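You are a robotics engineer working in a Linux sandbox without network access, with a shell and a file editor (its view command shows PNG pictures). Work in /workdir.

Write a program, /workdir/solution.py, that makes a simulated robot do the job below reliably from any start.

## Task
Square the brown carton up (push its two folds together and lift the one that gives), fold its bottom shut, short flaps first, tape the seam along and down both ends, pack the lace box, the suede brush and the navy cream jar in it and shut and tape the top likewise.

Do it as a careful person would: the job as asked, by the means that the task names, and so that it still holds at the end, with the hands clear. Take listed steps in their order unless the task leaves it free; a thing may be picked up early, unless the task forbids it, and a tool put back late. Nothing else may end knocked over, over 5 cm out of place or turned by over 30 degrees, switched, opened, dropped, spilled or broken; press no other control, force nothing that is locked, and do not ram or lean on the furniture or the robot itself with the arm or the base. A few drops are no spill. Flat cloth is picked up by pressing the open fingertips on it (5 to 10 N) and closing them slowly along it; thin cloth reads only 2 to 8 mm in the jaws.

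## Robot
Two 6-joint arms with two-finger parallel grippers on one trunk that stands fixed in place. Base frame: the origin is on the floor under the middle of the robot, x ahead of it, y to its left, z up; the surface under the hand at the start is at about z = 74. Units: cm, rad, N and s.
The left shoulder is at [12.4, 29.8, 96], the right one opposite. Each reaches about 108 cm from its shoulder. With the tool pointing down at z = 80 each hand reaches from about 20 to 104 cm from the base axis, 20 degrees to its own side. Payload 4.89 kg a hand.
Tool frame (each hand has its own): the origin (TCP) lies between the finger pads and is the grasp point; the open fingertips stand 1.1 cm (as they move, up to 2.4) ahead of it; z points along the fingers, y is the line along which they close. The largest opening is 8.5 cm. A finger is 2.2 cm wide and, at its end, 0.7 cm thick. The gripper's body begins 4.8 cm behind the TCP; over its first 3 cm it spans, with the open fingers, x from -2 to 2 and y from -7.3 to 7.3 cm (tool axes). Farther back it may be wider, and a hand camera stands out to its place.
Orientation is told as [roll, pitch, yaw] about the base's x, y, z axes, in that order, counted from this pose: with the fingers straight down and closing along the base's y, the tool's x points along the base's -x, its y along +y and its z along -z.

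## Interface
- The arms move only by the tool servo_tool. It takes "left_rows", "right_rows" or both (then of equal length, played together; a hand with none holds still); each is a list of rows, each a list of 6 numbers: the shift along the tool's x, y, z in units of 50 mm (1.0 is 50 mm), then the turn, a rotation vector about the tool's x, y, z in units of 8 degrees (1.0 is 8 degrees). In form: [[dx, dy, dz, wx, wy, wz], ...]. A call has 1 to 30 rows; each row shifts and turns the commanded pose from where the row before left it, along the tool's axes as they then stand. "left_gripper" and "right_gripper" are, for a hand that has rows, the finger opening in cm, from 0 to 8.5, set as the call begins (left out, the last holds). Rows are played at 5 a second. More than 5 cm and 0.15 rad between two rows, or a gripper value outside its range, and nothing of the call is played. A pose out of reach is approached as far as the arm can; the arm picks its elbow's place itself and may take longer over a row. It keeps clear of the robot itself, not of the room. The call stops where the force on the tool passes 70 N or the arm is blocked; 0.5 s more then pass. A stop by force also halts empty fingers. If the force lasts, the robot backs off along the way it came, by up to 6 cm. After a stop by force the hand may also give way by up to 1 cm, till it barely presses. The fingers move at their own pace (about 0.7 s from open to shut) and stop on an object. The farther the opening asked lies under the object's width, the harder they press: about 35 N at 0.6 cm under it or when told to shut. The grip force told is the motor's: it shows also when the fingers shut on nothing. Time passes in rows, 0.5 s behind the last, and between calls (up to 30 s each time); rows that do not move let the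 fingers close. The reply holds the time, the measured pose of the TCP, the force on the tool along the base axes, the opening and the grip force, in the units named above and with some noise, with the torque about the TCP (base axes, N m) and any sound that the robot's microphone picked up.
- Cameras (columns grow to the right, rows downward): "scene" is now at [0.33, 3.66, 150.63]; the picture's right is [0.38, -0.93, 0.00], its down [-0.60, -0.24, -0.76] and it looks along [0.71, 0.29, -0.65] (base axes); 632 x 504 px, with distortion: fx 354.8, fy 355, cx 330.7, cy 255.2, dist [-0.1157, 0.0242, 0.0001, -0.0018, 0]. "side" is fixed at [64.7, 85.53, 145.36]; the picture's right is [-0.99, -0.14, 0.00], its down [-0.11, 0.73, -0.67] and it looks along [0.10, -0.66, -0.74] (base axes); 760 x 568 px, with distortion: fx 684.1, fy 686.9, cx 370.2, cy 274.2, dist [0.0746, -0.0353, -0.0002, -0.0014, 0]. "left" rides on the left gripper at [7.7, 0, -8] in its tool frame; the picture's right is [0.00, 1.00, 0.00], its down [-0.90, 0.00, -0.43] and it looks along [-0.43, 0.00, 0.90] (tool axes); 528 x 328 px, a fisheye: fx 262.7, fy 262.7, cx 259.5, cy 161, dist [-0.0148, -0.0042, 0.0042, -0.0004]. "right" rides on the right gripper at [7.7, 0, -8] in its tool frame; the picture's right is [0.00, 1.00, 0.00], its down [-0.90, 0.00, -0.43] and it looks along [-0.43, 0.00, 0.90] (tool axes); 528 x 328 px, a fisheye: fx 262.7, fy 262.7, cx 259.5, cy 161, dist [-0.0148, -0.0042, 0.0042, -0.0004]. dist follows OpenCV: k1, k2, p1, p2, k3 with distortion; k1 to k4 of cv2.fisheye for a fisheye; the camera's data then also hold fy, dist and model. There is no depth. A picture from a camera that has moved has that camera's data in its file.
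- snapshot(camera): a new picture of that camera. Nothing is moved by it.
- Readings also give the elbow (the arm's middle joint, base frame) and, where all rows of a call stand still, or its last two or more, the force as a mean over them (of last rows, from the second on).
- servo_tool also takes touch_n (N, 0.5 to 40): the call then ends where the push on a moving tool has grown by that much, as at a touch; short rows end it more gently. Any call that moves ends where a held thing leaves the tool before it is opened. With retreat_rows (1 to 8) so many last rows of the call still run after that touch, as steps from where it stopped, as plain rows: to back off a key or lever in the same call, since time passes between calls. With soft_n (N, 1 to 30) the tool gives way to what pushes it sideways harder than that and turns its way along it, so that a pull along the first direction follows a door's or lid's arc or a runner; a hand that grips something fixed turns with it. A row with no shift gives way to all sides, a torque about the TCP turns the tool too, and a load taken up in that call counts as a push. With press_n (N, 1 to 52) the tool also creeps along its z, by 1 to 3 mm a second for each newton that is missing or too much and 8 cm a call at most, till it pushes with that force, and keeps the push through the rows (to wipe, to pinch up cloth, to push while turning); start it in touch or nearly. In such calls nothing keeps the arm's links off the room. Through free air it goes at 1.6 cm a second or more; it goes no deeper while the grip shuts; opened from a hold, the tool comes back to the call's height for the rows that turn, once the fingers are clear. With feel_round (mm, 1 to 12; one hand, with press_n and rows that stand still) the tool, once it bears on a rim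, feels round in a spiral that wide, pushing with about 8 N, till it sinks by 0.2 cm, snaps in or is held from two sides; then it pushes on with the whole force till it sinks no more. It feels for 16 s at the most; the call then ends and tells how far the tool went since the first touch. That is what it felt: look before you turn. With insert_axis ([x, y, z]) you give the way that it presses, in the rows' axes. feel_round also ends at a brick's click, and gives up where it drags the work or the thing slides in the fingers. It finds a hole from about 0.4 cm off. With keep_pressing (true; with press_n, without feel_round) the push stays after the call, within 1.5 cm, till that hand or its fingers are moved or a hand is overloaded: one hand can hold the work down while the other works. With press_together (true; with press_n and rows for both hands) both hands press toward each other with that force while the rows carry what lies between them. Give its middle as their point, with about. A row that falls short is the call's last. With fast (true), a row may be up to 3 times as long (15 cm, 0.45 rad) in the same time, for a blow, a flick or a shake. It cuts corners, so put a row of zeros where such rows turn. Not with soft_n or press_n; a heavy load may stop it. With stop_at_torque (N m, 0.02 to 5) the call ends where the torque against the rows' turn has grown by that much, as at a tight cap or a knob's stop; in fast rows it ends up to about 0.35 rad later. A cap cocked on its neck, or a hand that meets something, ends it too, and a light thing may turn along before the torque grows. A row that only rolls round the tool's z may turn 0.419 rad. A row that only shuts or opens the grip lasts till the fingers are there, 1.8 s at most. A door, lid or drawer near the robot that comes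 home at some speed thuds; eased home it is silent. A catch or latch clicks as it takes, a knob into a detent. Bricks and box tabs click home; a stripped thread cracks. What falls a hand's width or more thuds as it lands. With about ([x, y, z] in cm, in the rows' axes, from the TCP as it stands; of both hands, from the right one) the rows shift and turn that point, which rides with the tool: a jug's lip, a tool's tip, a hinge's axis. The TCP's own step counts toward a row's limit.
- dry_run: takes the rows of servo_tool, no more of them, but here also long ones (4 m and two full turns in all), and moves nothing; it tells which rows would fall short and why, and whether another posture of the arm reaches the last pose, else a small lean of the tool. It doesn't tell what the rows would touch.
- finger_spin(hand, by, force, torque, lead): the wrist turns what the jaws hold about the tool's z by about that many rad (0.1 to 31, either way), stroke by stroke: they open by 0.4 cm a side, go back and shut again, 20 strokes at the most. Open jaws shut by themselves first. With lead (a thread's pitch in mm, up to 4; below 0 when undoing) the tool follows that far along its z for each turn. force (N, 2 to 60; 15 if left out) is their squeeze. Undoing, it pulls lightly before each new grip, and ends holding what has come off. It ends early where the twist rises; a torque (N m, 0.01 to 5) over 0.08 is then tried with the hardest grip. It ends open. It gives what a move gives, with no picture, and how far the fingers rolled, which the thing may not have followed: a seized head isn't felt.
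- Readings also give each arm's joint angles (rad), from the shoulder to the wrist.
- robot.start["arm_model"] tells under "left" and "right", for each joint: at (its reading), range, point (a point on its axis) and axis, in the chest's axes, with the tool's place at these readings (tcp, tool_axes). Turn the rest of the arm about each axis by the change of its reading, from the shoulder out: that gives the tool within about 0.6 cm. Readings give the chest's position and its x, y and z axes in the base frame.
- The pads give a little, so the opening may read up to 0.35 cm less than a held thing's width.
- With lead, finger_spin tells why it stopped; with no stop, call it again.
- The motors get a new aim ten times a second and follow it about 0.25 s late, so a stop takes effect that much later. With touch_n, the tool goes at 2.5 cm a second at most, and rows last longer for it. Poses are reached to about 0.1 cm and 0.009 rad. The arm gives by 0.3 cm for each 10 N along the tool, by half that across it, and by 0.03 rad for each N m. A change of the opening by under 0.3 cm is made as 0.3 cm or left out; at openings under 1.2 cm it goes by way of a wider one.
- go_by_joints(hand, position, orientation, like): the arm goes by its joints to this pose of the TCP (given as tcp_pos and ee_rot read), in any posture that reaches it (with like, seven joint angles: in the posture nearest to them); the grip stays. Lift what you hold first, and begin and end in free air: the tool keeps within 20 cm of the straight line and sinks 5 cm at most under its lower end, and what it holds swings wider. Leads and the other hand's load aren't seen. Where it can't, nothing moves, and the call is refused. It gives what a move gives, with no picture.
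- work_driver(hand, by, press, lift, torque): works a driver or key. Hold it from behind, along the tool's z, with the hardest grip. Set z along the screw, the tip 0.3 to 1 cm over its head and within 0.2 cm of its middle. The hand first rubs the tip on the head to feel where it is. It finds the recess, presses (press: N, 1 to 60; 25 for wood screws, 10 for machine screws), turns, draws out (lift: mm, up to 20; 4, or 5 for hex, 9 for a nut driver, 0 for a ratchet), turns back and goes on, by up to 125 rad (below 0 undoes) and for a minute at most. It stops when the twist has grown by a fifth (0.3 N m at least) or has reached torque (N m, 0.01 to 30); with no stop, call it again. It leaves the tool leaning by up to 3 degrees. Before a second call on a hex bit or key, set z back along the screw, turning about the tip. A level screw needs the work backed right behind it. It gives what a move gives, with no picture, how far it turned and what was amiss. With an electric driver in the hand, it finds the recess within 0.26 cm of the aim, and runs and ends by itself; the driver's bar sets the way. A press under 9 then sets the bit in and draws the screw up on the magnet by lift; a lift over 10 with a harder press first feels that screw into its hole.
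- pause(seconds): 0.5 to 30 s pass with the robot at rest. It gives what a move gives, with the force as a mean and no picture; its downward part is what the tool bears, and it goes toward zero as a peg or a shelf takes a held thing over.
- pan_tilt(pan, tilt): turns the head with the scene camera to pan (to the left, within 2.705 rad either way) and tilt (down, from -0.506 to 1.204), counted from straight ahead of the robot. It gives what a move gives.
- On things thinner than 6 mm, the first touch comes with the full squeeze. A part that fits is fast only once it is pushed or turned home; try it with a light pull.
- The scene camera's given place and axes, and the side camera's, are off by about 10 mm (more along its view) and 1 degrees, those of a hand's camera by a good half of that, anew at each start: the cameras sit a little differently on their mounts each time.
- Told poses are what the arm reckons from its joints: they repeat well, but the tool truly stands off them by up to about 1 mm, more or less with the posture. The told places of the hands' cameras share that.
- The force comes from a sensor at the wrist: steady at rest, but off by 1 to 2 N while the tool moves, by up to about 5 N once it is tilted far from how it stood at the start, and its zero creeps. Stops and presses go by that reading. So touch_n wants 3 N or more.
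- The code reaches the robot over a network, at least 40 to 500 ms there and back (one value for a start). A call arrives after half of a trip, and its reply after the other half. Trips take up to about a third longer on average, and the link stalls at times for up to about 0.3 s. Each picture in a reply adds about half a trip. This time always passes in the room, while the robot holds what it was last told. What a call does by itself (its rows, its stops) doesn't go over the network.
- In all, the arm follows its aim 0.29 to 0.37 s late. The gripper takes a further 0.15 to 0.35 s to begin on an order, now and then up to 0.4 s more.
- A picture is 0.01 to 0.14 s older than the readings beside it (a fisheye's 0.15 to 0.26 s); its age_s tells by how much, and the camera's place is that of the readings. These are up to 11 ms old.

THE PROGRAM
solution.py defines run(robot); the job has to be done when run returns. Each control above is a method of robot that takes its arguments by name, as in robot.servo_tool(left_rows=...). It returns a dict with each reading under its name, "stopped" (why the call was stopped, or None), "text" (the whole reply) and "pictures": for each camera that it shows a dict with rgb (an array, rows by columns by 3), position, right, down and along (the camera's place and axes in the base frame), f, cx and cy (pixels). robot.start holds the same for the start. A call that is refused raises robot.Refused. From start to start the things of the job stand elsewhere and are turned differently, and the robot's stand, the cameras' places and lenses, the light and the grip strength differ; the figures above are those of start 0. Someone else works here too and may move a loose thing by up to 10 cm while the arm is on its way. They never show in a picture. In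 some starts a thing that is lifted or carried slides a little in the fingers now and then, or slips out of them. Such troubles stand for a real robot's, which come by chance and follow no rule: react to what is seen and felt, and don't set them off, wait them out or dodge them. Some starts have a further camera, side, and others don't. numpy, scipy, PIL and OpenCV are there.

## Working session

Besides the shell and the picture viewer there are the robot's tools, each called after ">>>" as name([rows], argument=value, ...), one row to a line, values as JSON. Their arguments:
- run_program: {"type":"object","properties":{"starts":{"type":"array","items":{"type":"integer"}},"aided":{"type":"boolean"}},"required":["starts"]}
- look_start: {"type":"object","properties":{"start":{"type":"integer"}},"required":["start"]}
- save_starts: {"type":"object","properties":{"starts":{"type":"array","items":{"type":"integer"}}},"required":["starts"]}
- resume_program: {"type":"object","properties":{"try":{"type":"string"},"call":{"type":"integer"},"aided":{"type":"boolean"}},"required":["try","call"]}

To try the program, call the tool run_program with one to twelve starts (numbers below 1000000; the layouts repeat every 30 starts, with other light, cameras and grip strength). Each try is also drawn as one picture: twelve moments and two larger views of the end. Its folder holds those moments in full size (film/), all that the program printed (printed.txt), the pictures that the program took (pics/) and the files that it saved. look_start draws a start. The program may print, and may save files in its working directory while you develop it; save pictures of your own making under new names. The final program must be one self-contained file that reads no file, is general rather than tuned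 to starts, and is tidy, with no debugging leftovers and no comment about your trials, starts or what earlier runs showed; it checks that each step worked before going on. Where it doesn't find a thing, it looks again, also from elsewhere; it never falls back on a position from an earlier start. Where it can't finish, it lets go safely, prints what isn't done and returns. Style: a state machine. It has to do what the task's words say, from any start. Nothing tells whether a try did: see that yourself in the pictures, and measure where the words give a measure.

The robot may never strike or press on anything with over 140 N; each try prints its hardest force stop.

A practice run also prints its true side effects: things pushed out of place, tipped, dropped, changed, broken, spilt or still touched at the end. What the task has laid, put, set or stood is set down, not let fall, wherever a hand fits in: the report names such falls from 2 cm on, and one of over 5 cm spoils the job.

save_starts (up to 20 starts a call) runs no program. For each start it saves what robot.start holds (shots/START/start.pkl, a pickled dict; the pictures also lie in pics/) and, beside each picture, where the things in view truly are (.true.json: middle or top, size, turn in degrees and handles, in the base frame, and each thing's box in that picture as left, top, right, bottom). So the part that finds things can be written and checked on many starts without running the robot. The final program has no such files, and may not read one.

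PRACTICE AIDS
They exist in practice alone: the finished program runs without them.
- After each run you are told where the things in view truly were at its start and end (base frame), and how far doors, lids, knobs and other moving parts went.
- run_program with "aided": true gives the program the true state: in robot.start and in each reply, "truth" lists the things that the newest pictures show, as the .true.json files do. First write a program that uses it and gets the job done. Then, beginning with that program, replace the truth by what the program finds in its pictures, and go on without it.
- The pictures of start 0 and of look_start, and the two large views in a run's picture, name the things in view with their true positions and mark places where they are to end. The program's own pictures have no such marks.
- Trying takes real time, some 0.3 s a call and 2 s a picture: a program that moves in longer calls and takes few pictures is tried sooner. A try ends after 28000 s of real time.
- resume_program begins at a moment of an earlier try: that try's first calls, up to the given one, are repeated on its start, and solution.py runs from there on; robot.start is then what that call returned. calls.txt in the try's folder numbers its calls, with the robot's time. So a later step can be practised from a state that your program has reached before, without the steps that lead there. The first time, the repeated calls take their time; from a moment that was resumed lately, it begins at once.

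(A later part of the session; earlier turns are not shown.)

View /workdir/tmp/m1.png

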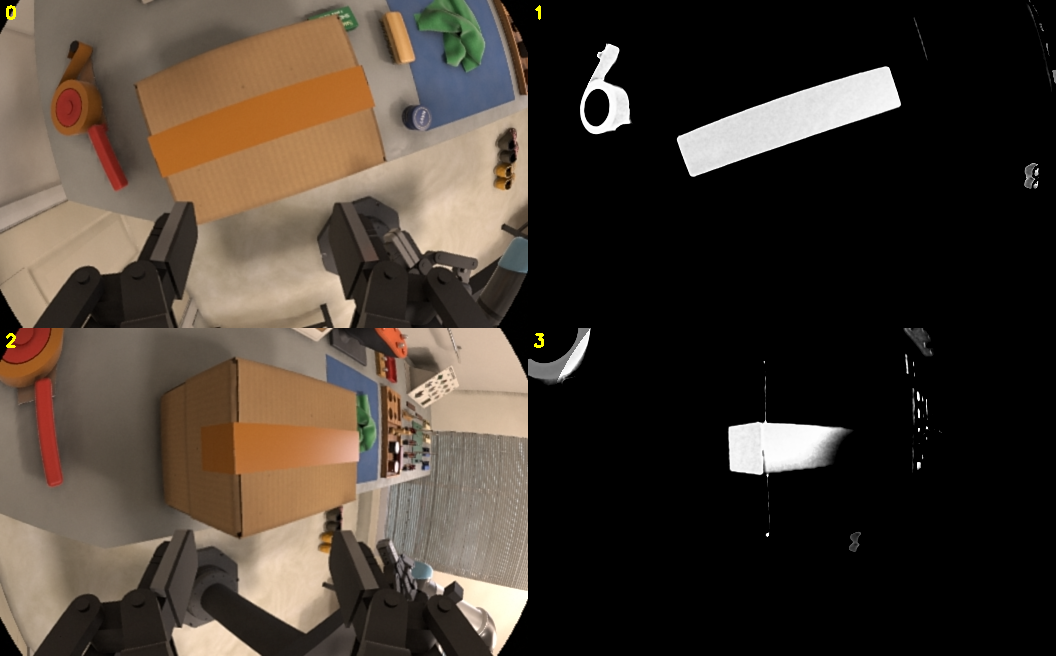

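```bash
cd /workdir && wc -l src/*.py && cat b.sh lg.sh tr.sh && cat src/a_geometry.py src/b_robot.py
```

```text
  160 src/a_geometry.py
  174 src/b_robot.py
  214 src/c_vision.py
  105 src/d_things.py
   83 src/dev.py
  655 src/e_job.py
 1391 total
# usage: sh b.sh [stop] [try call [state]]
cd /workdir; cat src/a_geometry.py src/b_robot.py src/c_vision.py src/d_things.py src/e_job.py src/dev.py > solution.py
python3 - "$@" <<'PY'
import sys,json
a=sys.argv[1:]+[None]*4
json.dump({'stop':a[0],'try':a[1],'call':int(a[2] or 0),'state':a[3]},open('/workdir/tmp/cfg.json','w'))
PY
python3 -m pyflakes solution.py 2>/dev/null | head; python3 -c "import ast;ast.parse(open('solution.py').read())"
# sh lg.sh [run-prefix] ; shows log
d=$(ls -d /workdir/runs/${1}* | tail -1); echo $d; cut -c1-${2:-200} $d/log.txt
# sh tr.sh from to [run-prefix]
d=$(ls -d /workdir/runs/${3}* | tail -1); awk -v a=$1 -v b=$2 '/^[0-9]/{n=$1} n>=a&&n<=b' $d/trace.txt | sed -E 's/the force on the tool changed.*/touch/; s/stopped in row/r/' | sed -E "s/bbf.* rw[0-9]+//; s/bbf.* rbf-?[0-9]+//; s/look:[0-9]+>picture:[0-9]+>picture:[0-9]+//; s/picture:[0-9]+>picture:[0-9]+//; s/>travel:[0-9]+/>T/" | cut -c1-${4:-230}
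"""Squares up the brown carton, shuts and tapes its bottom, packs it and shuts and tapes its top.

Lengths are in cm and angles in degrees unless they are joint angles. A pose is (position, axes).
"""
import itertools
import math
from collections import Counter, namedtuple

import cv2
import numpy as np
from scipy.ndimage import map_coordinates
from scipy.optimize import least_squares
from scipy.spatial.transform import Rotation

EX, EY, EZ = np.eye(3)
DOWN = np.diag([-1.0, 1.0, -1.0])
SIDE = {'left': 1, 'right': -1}
TABLE = 74.0


class Trouble(Exception):
    """A step did not work; the job goes on in the state `then`, or else with the same step."""

    def __init__(self, why, then=None):
        super().__init__(why)
        self.then = then


# ---------------------------------------------------------------- geometry

def vec(*values):
    return np.array(values, float)


def unit(v):
    return np.asarray(v, float) / np.linalg.norm(v)


def rot(axis, angle):
    return cv2.Rodrigues(unit(axis) * math.radians(angle))[0]


def cos(angle):
    return math.cos(math.radians(angle))


def sin(angle):
    return math.sin(math.radians(angle))


def wrap(angle, period=360):
    return (angle + period / 2) % period - period / 2


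def shifted(pose, *shift):
    return pose[0] + vec(*shift), pose[1]


def backed(pose, distance):
    return pose[0] - distance * pose[1][:, 2], pose[1]


class Block(namedtuple('Block', 'x y yaw length width height')):
    """A cuboid that stands on the table; its length lies along x at yaw 0."""

    def at(self, x=0.0, y=0.0, z=0.0):
        """The point at x, y in the block's own axes, z above the table."""
        return vec(self.x, self.y, TABLE) + rot(EZ, self.yaw) @ vec(x, y, z)

    def distance(self, points):
        local = (points - self.at(z=self.height / 2)) @ rot(EZ, self.yaw)
        out = np.abs(local) - vec(self.length, self.width, self.height) / 2
        return np.linalg.norm(np.maximum(out, 0), axis=-1) + np.minimum(out.max(-1), 0)

    def corners(self):
        return np.array([self.at(a * self.length / 2, b * self.width / 2)[:2]
                         for a, b in ((1, 1), (-1, 1), (-1, -1), (1, -1))])

    def gap(self, other):
        """How far two footprints are apart at least; below 0 where they overlap."""
        axes = np.hstack([rot(EZ, block.yaw)[:2, :2] for block in (self, other)])
        a, b = self.corners() @ axes, other.corners() @ axes
        return np.maximum(a.min(0) - b.max(0), b.min(0) - a.max(0)).max()


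def region(x0, x1, y0, y1, height=1.0):
    return Block((x0 + x1) / 2, (y0 + y1) / 2, 0.0, x1 - x0, y1 - y0, height)


# ---------------------------------------------------------------- arms

SHOULDER = vec(6.0, 42.0, 96.0)
UPPER_ARM, FOREARM, WRIST_OFFSET, WRIST, TOOL = 42.5, 39.2, 13.4, 10.0, 24.2


def ahead(opening):
    """How far the fingertips stand ahead of the TCP."""
    return float(np.interp(opening, [0, 3, 6, 8.5], [2.4, 2.35, 1.9, 1.1]))


def joints(hand, poses, spare=0.3):
    """Azimuth, shoulder, elbow, and the tool's pitch, roll and spin for each pose; NaN out of reach."""
    side = SIDE[hand]
    axes = np.array([pose[1] for pose in poses])
    wrist = np.array([pose[0] for pose in poses]) - TOOL * axes[:, :, 2] - SHOULDER * (1, side, 1)
    radius = np.maximum(np.hypot(wrist[:, 0], wrist[:, 1]), WRIST_OFFSET)
    azimuth = np.arctan2(wrist[:, 1], wrist[:, 0]) + side * np.arcsin(WRIST_OFFSET / radius)
    m = Rotation.from_rotvec(-azimuth[:, None] * EZ).as_matrix() @ axes @ DOWN
    pitch, spin = np.arctan2(m[:, 0, 2], m[:, 2, 2]), np.arctan2(m[:, 1, 0], m[:, 1, 1])
    roll = -np.arcsin(np.clip(m[:, 1, 2], -1, 1))
    out = np.sqrt(radius ** 2 - WRIST_OFFSET ** 2) - WRIST * np.cos(pitch)
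    up = wrist[:, 2] + WRIST * np.sin(pitch)
    span = np.hypot(out, up)
    elbow = np.arccos(np.clip((span ** 2 - UPPER_ARM ** 2 - FOREARM ** 2) / (2 * UPPER_ARM * FOREARM), -1, 1))
    shoulder = np.arctan2(out, up) - np.arctan2(FOREARM * np.sin(elbow), UPPER_ARM + FOREARM * np.cos(elbow))
    q = np.column_stack([azimuth, shoulder, elbow, pitch, roll, spin])
    if spare is not None:
        q[(span > UPPER_ARM + FOREARM - spare) | (elbow > 2.7) | (np.abs(spin) > 3.02) | (np.abs(roll) > 1.37)] = np.nan
    return q


def reachable(hand, poses, spare=0.3):
    return not np.isnan(joints(hand, poses, spare)).any()


def links(hand, q):
    """For rows of joint angles: the TCP, the tool's axes and a chain of points along the arm."""
    side = SIDE[hand]
    out = np.column_stack([np.cos(q[:, 0]), np.sin(q[:, 0]), np.zeros(len(q))])
    inward = -side * np.cross(EZ, out)

    def along(angle):
        return np.sin(angle)[:, None] * out + np.cos(angle)[:, None] * EZ

    elbow = SHOULDER * (1, side, 1) + UPPER_ARM * along(q[:, 1])
    first = elbow + FOREARM * along(q[:, 1] + q[:, 2])
    second = first + WRIST_OFFSET * inward
    third = second + WRIST * along(q[:, 3] + math.pi / 2)
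    axes = (Rotation.from_rotvec(q[:, :1] * EZ) * Rotation.from_euler('YXZ', q[:, 3:])).as_matrix() @ DOWN
    chain = np.stack([elbow + WRIST_OFFSET * inward, elbow, first, second, third], axis=1)
    return third + TOOL * axes[:, :, 2], axes, chain


def hand_balls(opening):
    """Balls (x, y, z, radius in the tool's axes) that fill the hand."""
    tip, pad, knuckle = ahead(opening), opening / 2, 4.8 + opening / 8.5
    finger = [(x, pad + 0.35, tip - back, 0.45) for x in (-0.7, 0.7) for back in (0.4, 1.8, 3.2)]
    finger += [(0, pad + 1.3, tip - 4.9, 1.3), (0, knuckle, -5.8, 1.5), (0, knuckle, -7.8, 1.5), (0, 2, -7, 2)]
    body = [(0, 0, -back, 3.9) for back in (11, 14, 18, 22, 26)]
    body += [(7.7, 0, -9, 2.0), (5, 0, -12, 1.2), (-4.0, 0, -13, 1.2)]
    return np.array(finger + [(x, -y, z, r) for x, y, z, r in finger] + body)


def arm_balls(hand, q, tool_balls):
    """Centres (one set for each row of joint angles) and radii of balls that fill the arm and its load."""
    tcp, axes, chain = links(hand, q)
    steps = vec(0, 0.5, 1, 1.2, 1.4, 1.6, 1.8, 2, 2.5, 3, 3.5, 4)
    weights = np.maximum(1 - np.abs(steps[:, None] - np.arange(5)), 0)
    tool = tcp[:, None] + tool_balls[:, :3] @ axes.transpose(0, 2, 1)
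    return np.concatenate([tool, weights @ chain], axis=1), np.r_[tool_balls[:, 3], np.where(steps < 1.1, 7.0, 4.8)]


# ---------------------------------------------------------------- robot

class Rig:
    """The robot's controls in terms of poses, and travel that keeps clear of known things."""

    def __init__(self, robot, obstacles):
        self.robot = robot
        self.obstacles = obstacles
        self.reply = robot.start
        self.aim = {hand: self.pose(hand) for hand in SIDE}
        self.load = dict.fromkeys(SIDE)
        self.heard = set()

    def pose(self, hand):
        turn = Rotation.from_euler('xyz', self.reply[hand + '_ee_rot']).as_matrix()
        return np.array(self.reply[hand + '_tcp_pos'], float), turn @ DOWN

    def force(self, hand):
        return np.array(self.reply[hand + '_contact_force'], float)

    def opening(self, hand):
        return self.reply[hand + '_opening']

    def sync(self, *hands):
        """Counts further moves from where the hands are."""
        for hand in hands:
            self.aim[hand] = self.pose(hand)

    def play(self, paths, grip=None, **options):
        """Runs the hands through lists of poses. Tells whether a touch that was asked for ended it."""
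        count = max(map(len, paths.values()))
        for first in range(0, count, 30):
            call = {hand + '_gripper': float(opening) for hand, opening in (grip or {}).items()}
            for hand, path in paths.items():
                rows = call[hand + '_rows'] = []
                for index in range(first, min(count, first + 30)):
                    (p, axes), goal = self.aim[hand], path[min(index, len(path) - 1)]
                    turn = Rotation.from_matrix(axes.T @ goal[1]).as_rotvec(degrees=True)
                    rows.append(np.r_[axes.T @ (goal[0] - p) / 5, turn / 8].tolist())
                    self.aim[hand] = goal
            try:
                self.reply = self.robot.servo_tool(**call, **options)
            except self.robot.Refused as refusal:
                self.sync(*paths)
                raise Trouble(f'a move was refused: {refusal}')
            text, stop = self.reply['text'], self.reply['stopped']
            self.heard.update(line for line in text.split('\n') if 'heard' in line)
            if stop or 'as far as the arm can' in text:
                self.sync(*paths)
                if stop and 'touch_n' in options:
                    return True
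                raise Trouble(f'a move ended early: {stop or "out of reach"}')
        return False

    def move(self, left=None, right=None, step=4.0, turn=7.5, rest=0, grip=None, **options):
        """Takes each hand along straight lines through one pose or a list of them, both in step."""
        goals = {hand: [self.aim[hand]] + (goal if isinstance(goal, list) else [goal])
                 for hand, goal in (('left', left), ('right', right)) if goal is not None}
        paths = {hand: [] for hand in goals}
        for leg in range(1, max(map(len, goals.values()))):
            legs = {}
            for hand, way in goals.items():
                (p0, r0), (p1, r1) = (way[min(index, len(way) - 1)] for index in (leg - 1, leg))
                legs[hand] = p0, r0, p1 - p0, Rotation.from_matrix(r1 @ r0.T).as_rotvec()
            rows = max(1, *(math.ceil(max(np.linalg.norm(shift) / step, np.linalg.norm(np.degrees(spin)) / turn))
                            for _, _, shift, spin in legs.values()))
            for hand, (p0, r0, shift, spin) in legs.items():
                paths[hand] += [(p0 + shift * part, cv2.Rodrigues(spin * part)[0] @ r0)
                                for part in np.arange(1, rows + 1) / rows]
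        return self.play({hand: path + path[-1:] * rest for hand, path in paths.items()}, grip, **options)

    def grip(self, hand, opening):
        self.play({hand: [self.aim[hand]]}, {hand: opening})

    def feel(self, hand):
        """The force on a hand at rest."""
        self.play({hand: [self.aim[hand]] * 3})
        return self.force(hand)

    def press(self, hand, direction, force, reach, zero=None):
        """Moves a hand along a direction till it pushes with about that force; returns the unloaded reading."""
        zero = self.feel(hand) if zero is None else zero
        give = 0.04 + 0.1 * (self.load[hand] is not None) * (1 - (direction @ self.aim[hand][1][:, 2]) ** 2)
        gone = 0.0
        while gone < reach:
            missing = force - (zero - self.force(hand)) @ direction
            if abs(missing) < 0.2 * force:
                return zero
            step = float(np.clip(missing * give, -0.8, 0.8))
            self.move(**{hand: shifted(self.aim[hand], *(step * direction))}, rest=3)
            gone += abs(step)
        raise Trouble(f'the {hand} hand does not find the surface that it should press on')

    def balls(self, hand, opening=None):
        balls = hand_balls(self.opening(hand) if opening is None else opening)
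        return balls if self.load[hand] is None else np.vstack([balls, self.load[hand]])

    def clearance(self, hand, q, balls, blocks=None):
        """For each row of joint angles, how far the arm stays off the blocks (or else off everything known)."""
        centres, radii = arm_balls(hand, q, balls)
        gaps = [block.distance(centres) for block in (self.obstacles() if blocks is None else blocks)]
        if blocks is None:
            other = 'left' if hand == 'right' else 'right'
            theirs, sizes = arm_balls(other, joints(other, [self.aim[other]], None), self.balls(other))
            apart = np.linalg.norm(centres[:, :, None] - theirs[0], axis=-1) - sizes
            gaps += [centres[..., 2] - TABLE, apart.min(-1) - 1]
        return (np.min(gaps, axis=0) - radii).min(-1)

    def route(self, hand, goal, balls):
        """Rows of joint angles along a short, clear way to the goal."""
        start, end = joints(hand, [self.aim[hand]], None)[0], joints(hand, [goal], 0)[0]
        if np.isnan(end).any():
            raise Trouble(f'the {hand} hand cannot reach {goal[0].round()}')
        ends = self.clearance(hand, np.array([start, end]), balls)
        weight = vec(70, 70, 50, 25, 25, 25)

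        def lengths(way):
            return np.r_[0, np.cumsum(np.linalg.norm(np.diff(way, axis=0) * weight, axis=1) + 1e-6)]

        raised = [vec(0, -lift, fold, 0, 0, 0) for lift, fold in ((0.08, 0), (0.18, 0), (0.3, 0.1), (0.45, 0.45))]
        detours = np.random.default_rng(0).normal((0, -0.3, 0.3, 0, 0, 0), (0.35, 0.2, 0.3, 0.2, 0.2, 0.5), (60, 6))
        ways = [[start, end]] + [[start, start + a, end + b, end] for a in raised for b in raised]
        ways += [[start, start + raised[0], (start + end) / 2 + d, end + raised[0], end] for d in detours]
        best, best_margin = None, -1.0
        for way in sorted(map(np.array, ways), key=lambda way: lengths(way)[-1]):
            if way[:, 2].min() < min(0.3, start[2], end[2]) or way[:, 2].max() > 2.7 or np.abs(way[:, 5]).max() > 3.06:
                continue
            marks = lengths(way)
            gone = np.linspace(0, marks[-1], int(marks[-1] / 1.5) + 2)
            q = np.column_stack([np.interp(gone, marks, column) for column in way.T])
            wanted = np.minimum(3.0, np.minimum(ends[0] + 0.15 * gone, ends[1] + 0.15 * gone[::-1]) - 0.3)
            margin = (self.clearance(hand, q, balls) - wanted).min()
            if margin > best_margin:
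                best, best_margin = q, margin
            if margin >= 0:
                break
        if best is None:
            raise Trouble(f'the {hand} hand finds no clear way to {goal[0].round()}')
        return best

    def travel(self, hand, goal, opening=None):
        """Takes a hand through free air to the goal."""
        self.sync(hand)
        widest = max(self.opening(hand), opening or 0)
        tcp, axes, _ = links(hand, self.route(hand, goal, self.balls(hand, widest)))
        step = 4.5 if self.load[hand] is None else 3.0
        turns = Rotation.from_matrix(axes[1:] @ axes[:-1].transpose(0, 2, 1)).magnitude()
        effort = np.r_[0, np.cumsum(np.maximum(np.linalg.norm(np.diff(tcp, axis=0), axis=1) / step, turns / 0.14))]
        keep = [0]
        for index in range(1, len(effort) - 1):
            if effort[index + 1] - effort[keep[-1]] > 1:
                keep.append(index)
        path = [(tcp[index], axes[index]) for index in keep[1:]] + [goal]
        self.move(**{hand: path}, step=4.8, turn=8.3, rest=1, grip=None if opening is None else {hand: opening})
        self.sync(hand)

    def picture(self, hand):
        return View(self.robot.snapshot(camera=hand)['pictures'][hand], hand, self.pose(hand), self.opening(hand))


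CAMERA_AT = vec(7.7, 0, -8)
CAMERA_AXES = rot(EY, -25.5) @ rot(EZ, 90)


def viewpoint(target, distance, slant, bearing, spin):
    """The pose from which the hand's camera sees the target clear of the fingers.

    The camera stands off by `slant` from the vertical toward `bearing`; at spin 0 it is on the robot's side.
    """
    lean = rot(rot(EZ, bearing) @ EY, slant)
    axes = lean @ rot(EZ, spin) @ DOWN @ rot(EY, 17)
    return target + distance * lean @ EZ - axes @ CAMERA_AT, axes
```

```bash
cd /workdir && cat src/c_vision.py src/d_things.py
```

```text
# ---------------------------------------------------------------- vision

# Each tint is log(R/G) and log(B/G) under white light, and how far off that direction a colour may lie.
TINTS = {'brown': (0.19, -0.27, 0.13), 'green': (-0.36, -0.2, 0.17), 'navy': (-0.15, 0.34, 0.2),
         'blue': (-0.22, 0.32, 0.2), 'red': (0.8, -0.06, 0.25), 'orange': (0.42, -0.52, 0.25)}


def round_kernel(size):
    return cv2.getStructuringElement(cv2.MORPH_ELLIPSE, (size, size))


class View:
    """A picture of a hand's camera, as maps of how much each pixel is of a tint."""

    def __init__(self, picture, hand, tool, opening):
        self.hand, self.tool = hand, tool
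        self.told = np.array(picture['position'], float)
        u, _, vt = np.linalg.svd(np.column_stack([picture['right'], picture['down'], picture['along']]))
        self.position, self.axes = self.told, u @ vt
        self.told_axes = self.axes
        self.focal, self.middle = vec(picture['f'], picture['fy']), vec(picture['cx'], picture['cy'])
        self.lens = np.array(picture['dist'][:4], float)
        rgb = cv2.GaussianBlur(np.asarray(picture['rgb'], np.float32), (0, 0), 0.7)
        self.seen = self.free_of_fingers(rgb.shape[:2], opening)
        red, green, blue = np.log(rgb + 4).transpose(2, 0, 1)
        colour = np.dstack([red - green, blue - green])
        plain = (self.seen > 0) & (rgb.min(-1) > 40) & (rgb.max(-1) < 250)
        grey = np.zeros(2)
        for tolerance in (0.2, 0.12, 0.08):
            near = plain & (np.linalg.norm(colour - grey, axis=-1) < tolerance)
            grey = np.median(colour[near], axis=0) if near.sum() > 500 else grey
        self.colour, self.light = (colour - grey).astype(np.float32), green
        self.maps = {}

    def free_of_fingers(self, shape, opening):
        rows, columns = np.indices(shape)
        seen = (np.hypot(columns - self.middle[0], rows - self.middle[1]) < 255).astype(np.uint8)
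        balls = hand_balls(opening)
        for side in (1, -1):
            finger = balls[(balls[:, 1] * side > 0) & (balls[:, 2] > -7.5)]
            rim = np.vstack([finger[:, :3] + (finger[:, 3:] + 0.45) * d for d in (EX, -EX, EY, -EY, EZ)])
            pixels = self.project(self.tool[0] + rim @ self.tool[1].T)
            cv2.fillConvexPoly(seen, cv2.convexHull(pixels[pixels[:, 0] > -900].astype(np.int32)), 0)
        return seen.astype(np.float32)

    def mounted(self, mount):
        """Corrects the told place of the camera by a shift and a turn in its own axes."""
        self.position = self.told + self.told_axes @ mount[:3]
        self.axes = self.told_axes @ cv2.Rodrigues(np.radians(mount[3:]))[0]
        return self

    def project(self, points):
        local = (points - self.position) @ self.axes
        radius = np.hypot(local[..., 0], local[..., 1]) + 1e-9
        angle = np.arctan2(radius, local[..., 2])
        bent = angle * np.polyval(np.r_[self.lens[::-1], 1], angle * angle)
        pixels = local[..., :2] * (bent / radius)[..., None] * self.focal + self.middle
        return np.where(angle[..., None] < 1.5, pixels, -1000).astype(np.float32)

    def likeness(self, tint):
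        if tint not in self.maps:
            *colour, spread = TINTS[tint]
            strength = self.colour @ (colour / np.dot(colour, colour))
            off = np.linalg.norm(self.colour - strength[..., None] * colour, axis=-1)
            like = np.clip(strength, 0, 1) * np.exp(-(off / spread / np.maximum(strength, 1)) ** 4)
            if tint == 'navy':  # the area within the light ring that is printed on the jar's blue lid
                lines = np.clip((cv2.morphologyEx(self.light, cv2.MORPH_TOPHAT, round_kernel(11)) - 0.06) / 0.14, 0, 1)
                lines *= cv2.morphologyEx(like, cv2.MORPH_CLOSE, round_kernel(11)) ** 2
                like = cv2.morphologyEx(lines, cv2.MORPH_CLOSE, round_kernel(23))
            if tint == 'orange':  # stronger than brown card
                like *= np.clip((strength - 0.7) / 0.25, 0, 1)
            self.maps[tint] = like.astype(np.float32)
        return self.maps[tint]

    def sample(self, image, points):
        """An image's values at points of the room, and whether each is in sight."""
        pixels = self.project(points).reshape(-1, 2)
        values = map_coordinates(image, pixels.T[::-1], order=1)
        seen = map_coordinates(self.seen, pixels.T[::-1], order=0) > 0
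        return values.reshape(points.shape[:-1]), seen.reshape(points.shape[:-1])


# Points round an upright prism of one tint, with their outward normals; it reaches from `low` to `high`.
Outline = namedtuple('Outline', 'tint points normals low high tolerance', defaults=[0.35])
Fit = namedtuple('Fit', 'x y yaw support')


def oblong(tint, length, width, low, high, centre=(0, 0)):
    points, normals = [], []
    for normal, half, span in (((1, 0), length / 2, width), ((0, 1), width / 2, length)):
        offsets = np.linspace(-0.5, 0.5, int(np.clip(span / 1.2, 4, 16))) * (span - min(0.4 * span, 1.6))
        for sign, offset in itertools.product((1, -1), offsets):
            normals.append(sign * vec(*normal))
            points.append(centre + normals[-1] * half + offset * vec(*normal[::-1]))
    return Outline(tint, np.array(points), np.array(normals), low, high)


def disc(tint, radius, low, high, centre=(0, 0)):
    normals = np.array([(cos(angle), sin(angle)) for angle in range(0, 360, 18)])
    return Outline(tint, centre + radius * normals, normals, low, high)


def silhouette(outline, places, view):
    """The points and normals of an outline as the view sees it, for each of the places (x, y, yaw)."""
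    c, s = np.cos(np.radians(places[:, 2:])), np.sin(np.radians(places[:, 2:]))

    def turned(v):
        return np.stack([c * v[:, 0] - s * v[:, 1], s * v[:, 0] + c * v[:, 1], 0 * c * v[:, 0]], axis=-1)

    points, normals = turned(outline.points) + (places * (1, 1, 0))[:, None], turned(outline.normals)
    facing = ((view.position - points) * normals).sum(-1) > 0
    points[..., 2] = TABLE + np.where(facing, outline.low, outline.high)
    return points, normals


def search(views, shape, area, yaws, step):
    """The few places within an area at which the outlines of a shape best match the views."""
    first = shape[0]
    grid = np.array([area.at(x, y, np.mean(first.high)) for x in np.arange(-area.length / 2, area.length / 2, step)
                     for y in np.arange(-area.width / 2, area.width / 2, step)])
    votes = [view.sample(cv2.blur(view.likeness(first.tint), (9, 9)), grid) for view in views]
    likely = sum(like * seen for like, seen in votes) > 0.2 * sum(seen for _, seen in votes)
    places = np.array([(*(point - rot(EZ, yaw) @ np.r_[first.points.mean(0), 0])[:2], yaw)
                       for yaw in yaws for point in grid[likely]]).reshape(-1, 3)
    score, count = np.zeros(len(places)), np.zeros(len(places))
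    for view, outline in itertools.product(views, shape):
        points, normals = silhouette(outline, places, view)
        inner, seen = view.sample(view.likeness(outline.tint), points - 0.8 * step * normals)
        outer, also = view.sample(view.likeness(outline.tint), points + 0.8 * step * normals)
        score += ((inner - outer) * seen * also).sum(1)
        count += (0.3 + 0.7 * seen * also).sum(1)
    best = []
    for place in places[np.argsort(-score / count)[:300]]:
        if len(best) < 3 and all(np.hypot(*(place - other)[:2]) > 2.5 * step for other in best):
            best.append(place)
    return best


def edges(view, outline, place, window):
    """Looks across an outline for the tint's edge. Gives the rays to it and which points are seen and found."""
    (points,), (normals,) = silhouette(outline, place[None], view)
    offsets = np.arange(-window - 0.4, window + 0.41, 0.05)
    profile, seen = view.sample(view.likeness(outline.tint), points[:, None] + offsets[:, None] * normals[:, None])
    kernel = np.r_[np.linspace(0.5, 1.5, 8), 0, np.linspace(-1.5, -0.5, 8)] / 8
    drop = np.lib.stride_tricks.sliding_window_view(profile, 17, axis=1) @ kernel
    peak = (drop * np.exp(-0.3 * (offsets[8:-8] / window) ** 2)).argmax(1)
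    seen = seen.all(1)
    found = seen & (drop[np.arange(len(peak)), peak] > 0.3) & (peak > 0) & (peak < drop.shape[1] - 1)
    return (points + offsets[8 + peak, None] * normals - view.position) @ view.axes, seen, found


def refine(views, shape, place, windows=(0.9, 0.6, 0.5), mount=None):
    """Fits a shape to the edges near a place. Given a mount, it is fitted too, in place."""
    pairs = list(itertools.product(views, shape))
    for window in windows:
        measured = [edges(view, outline, place, window) for view, outline in pairs]

        def misses(values):
            parts = []
            for (view, outline), (rays, _, found) in zip(pairs, measured):
                if mount is not None:
                    view.mounted(values[3:])
                (points,), (normals,) = silhouette(outline, values[None, :3], view)
                rays = rays @ view.axes.T
                hits = view.position + rays * (points[:, 2:] - view.position[2]) / rays[:, 2:]
                parts.append(((hits - points) * normals).sum(1)[found])
            return np.concatenate(parts)

        def cost(values):
            miss = misses(values)
            return np.r_[np.sign(miss) * 0.2 * np.sqrt(np.log1p((miss / 0.2) ** 2)),
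                         (values[:3] - place) * (0.02, 0.02, 0.002), values[3:] * 0.4]

        values = least_squares(cost, place if mount is None else np.r_[place, mount]).x
        place = values[:3]
        if mount is not None:
            mount[:] = values[3:]
        good = np.abs(misses(values)) < shape[0].tolerance
    normals = np.vstack([outline.normals[found] for (_, outline), (_, _, found) in zip(pairs, measured)])[good]
    held = np.linalg.eigvalsh(normals.T @ normals)[0] >= 3
    return Fit(*place, held * good.sum() / max(sum(seen.sum() for _, seen, _ in measured), 12))


def locate(views, shape, area, yaws, step=0.7):
    """The best fit of a shape within an area."""
    windows = (1.3 * step, max(0.7 * step, 0.6), 0.5)
    fits = [refine(views, shape, place, windows) for place in search(views, shape, area, yaws, step)]
    return max(fits, key=lambda fit: fit.support, default=Fit(area.x, area.y, 0.0, 0.0))


def table_edge(views):
    """The x of the table's front edge: the line at table height that is an edge of plain colours in all views."""
    xs, ys = np.arange(48, 78, 0.1), np.arange(-35, 48, 0.5)
    points = np.stack(np.broadcast_arrays(xs[:, None], ys, TABLE), axis=-1)
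    votes = np.zeros(len(xs) - 6)
    for view in views:
        light, seen = view.sample(view.light, points)
        tinted, _ = view.sample(np.linalg.norm(view.colour, axis=-1), points)
        plain = cv2.erode((seen & (tinted < 0.2)).astype(np.uint8), np.ones((13, 1)))[3:-3]
        step = cv2.blur((light[6:] - light[:-6]) * plain, (15, 1))
        votes += np.minimum(np.abs(step), 0.12).sum(1) / (plain.sum(1) + 20)
    votes -= cv2.blur(votes[:, None], (1, 41))[:, 0]
    return xs[3 + votes.argmax()], votes.max() / votes.std()


def mat_edge(views, edge):
    """The y of the blue mat's left edge."""
    ys = np.arange(-25, 25, 0.5)
    points = np.stack(np.broadcast_arrays(edge + np.arange(6, 38)[:, None], ys, TABLE), axis=-1)
    samples = [view.sample(view.likeness('blue'), points) for view in views]
    blue = sum((like * seen).sum(0) for like, seen in samples) / (sum(seen.sum(0) for _, seen in samples) + 1)
    return ys[blue > 0.45].max(initial=ys[0])


# ---------------------------------------------------------------- the things of the job

# The carton's extent in x, y and z in each stance, and the x and z of the middle of its walls.
STANCES = {'flat': (27.2, 40.9, 1.4, 0.0, 0.7),
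           'squared': (27.2, 24.6, 17.6, 0.0, 8.8),
           'bottom open': (17.6, 24.6, 27.2, 0.0, 13.6),
           'bottom shut': (17.6, 24.6, 18.9, 0.0, 13.6),
           'on its side': (18.9, 24.6, 17.6, 4.15, 8.8),
           'top open': (17.6, 24.6, 18.9, 0.0, 5.3),
           'top shut': (17.6, 24.6, 10.6, 0.0, 5.3)}
HALF_WALL = 5.1


def carton_shape(stance):
    length, width, height = STANCES[stance][:3]
    outline = oblong('brown', length, width, 0.0, height)
    if stance == 'flat':
        y = outline.points[:, 1]
        return [outline._replace(low=np.interp(y, [-20.5, -3.5], [0.6, 0]), high=np.interp(y, [3.5, 20.5], [1.4, 0.8]))]
    return [outline._replace(tolerance=0.5 if 'shut' in stance else 1.0)]


# `slot` is the item's place in the carton: clear of the short flaps' swing, with room for the hand over it.
# There the hand is turned by one of `spins` and tilted by `tilt` about the line along which it closes.
Item = namedtuple('Item', 'size shape grip_height slot spins tilt')
ITEMS = {'lace box': Item((8.5, 4.2, 2.6), [oblong('green', 8.5, 4.2, 0.0, 2.6)], 0.5, (2.7, 3.5), [0], 0),
         'suede brush': Item((10.0, 3.6, 4.0), [oblong('brown', 10.1, 3.7, 1.5, 3.8)], 1.3, (2.3, -2.3), [0], 0),
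         'navy cream jar': Item((4.8, 4.8, 4.2), [disc('navy', 2.05, 4.2, 4.2)], 1.3, (-5.1, 1.7), [168, 192], -10)}

# The tape gun as it lies, in its own axes: x from handle to nose, z up from the table.
GUN = 'tape gun'
GUN_SHAPE = [oblong('red', 12.4, 2.2, 1.3, 4.5, (-9.15, -1.8)), disc('red', 3.6, 5.3, 5.3, (3.8, 1.0))]
GUN_GRIP, GUN_ROLLER = vec(-8.5, -1.8, 2.9), vec(14.15, -5.05, 2.9)
GUN_TOOL = rot(EY, -45) @ DOWN @ rot(EZ, 180)
GUN_BALLS = np.array([(x, -1.8, 2.9, 2.0) for x in (-13.5, -10, -6.5, -3)] + [(14, -4.5, 2.9, 2.8), (11, -2.5, 2.9, 2.8)]
                     + [(3.8 + 3 * cos(a), 1 + 3 * sin(a), 2.9, 2.8) for a in range(0, 360, 60)])


def gun_blocks(gun):
    return [Block(*gun.at(-9.35, -1.8)[:2], gun.yaw, 12.0, 2.2, 4.6), Block(*gun.at(6, 0)[:2], gun.yaw, 18.7, 12.5, 5.8)]


def surroundings(edge, mat):
    """Blocks to keep out of, laid out from the table's front edge and the mat's left edge."""
    card, shoe_stand = region(edge + 43, 160, -90, mat + 56, 32), region(edge + 39, 160, -90, mat - 3, 22)
    cloth, kit = region(edge + 12, edge + 35, -90, mat - 4.5, 4.5), region(edge, 160, -90, mat - 36, 14)
    wall, door_handle = region(-50, 160, mat + 95, 150, 150), region(edge - 12, edge + 3, mat + 89, 150, 33)
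    return [card, shoe_stand, cloth, kit, wall, door_handle]


def work_place(edge, mat):
    """Where the carton stands to be worked on: at the table's edge, in reach of both arms and off the wall."""
    x = edge + 10.5
    return vec(x, min(mat + 34, 32, math.sqrt(97.5 ** 2 - (x - SHOULDER[0]) ** 2) - SHOULDER[1]))


# ---------------------------------------------------------------- poses of the hands

def fingertip(point, axes):
    """Shut fingers whose lowest edge is at the point."""
    return point - axes @ vec(-1.1 * np.clip(8 * axes[2, 0], -1, 1), 0, ahead(0)), axes


def two_fingers(hand, point, tilt, turn=np.eye(3)):
    """Open fingers side by side, camera outward, that touch an end of the carton at the point."""
    axes = turn @ rot(EX, -SIDE[hand] * tilt) @ rot(EZ, -SIDE[hand] * 90) @ DOWN
    return point - axes @ vec(-1.1, 0, ahead(6)), axes


def one_jaw(point, roll):
    """The right hand, wide open and rolled, with the tip of its lower finger at the point."""
    axes = rot(EX, roll) @ DOWN
    return point - axes @ vec(0, -4.25, ahead(8.5)), axes


def on_corner(hinge, angle, roll, pitch, squeeze=0.4):
    """The right hand, wide open, with a finger on each of the two walls that meet at the rising fold."""
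    wall, normal = vec(0, -cos(angle), sin(angle)), vec(0, -sin(angle), -cos(angle))
    axes = rot(EX, roll) @ rot(EY, -pitch) @ DOWN
    lower, upper = (axes @ vec(1.1, y, ahead(8.5)) for y in (-4.25, 4.25))
    fold = hinge + 17 * wall
    place = np.linalg.solve([normal, EZ, EX], [normal @ (fold - lower) + 0.35, fold[2] + 0.35 - upper[2], fold[0] - lower[0]])
    return place - squeeze * wall, axes


def on_flap(hinge, inward, angle, radius, axes):
    """Shut fingers on the outer face of a flap that is folded in by the angle."""
    along, normal = EZ * cos(angle) + inward * sin(angle), EZ * sin(angle) - inward * cos(angle)
    off = 0.2 + 1.1 * abs(normal @ axes[:, 0]) + 0.7 * abs(normal @ axes[:, 1])
    return hinge + radius * along + off * normal - ahead(0) * axes[:, 2], axes


def pointing(azimuth, dip):
    """Tool axes that point toward the azimuth and down by the dip, with the camera on top."""
    return rot(EZ, azimuth) @ rot(EY, dip - 90) @ rot(EZ, 180) @ DOWN


def on_item(name, block, spin, tilt, along=0.0):
    """The pose that holds an item across its width."""
    item = ITEMS[name]
    axes = rot(EZ, block.yaw + spin) @ rot(EY, tilt) @ DOWN
    low = ahead(item.size[1]) * cos(tilt) + 1.1 * abs(sin(tilt))
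    return block.at(along, 0, item.grip_height + low), axes
```

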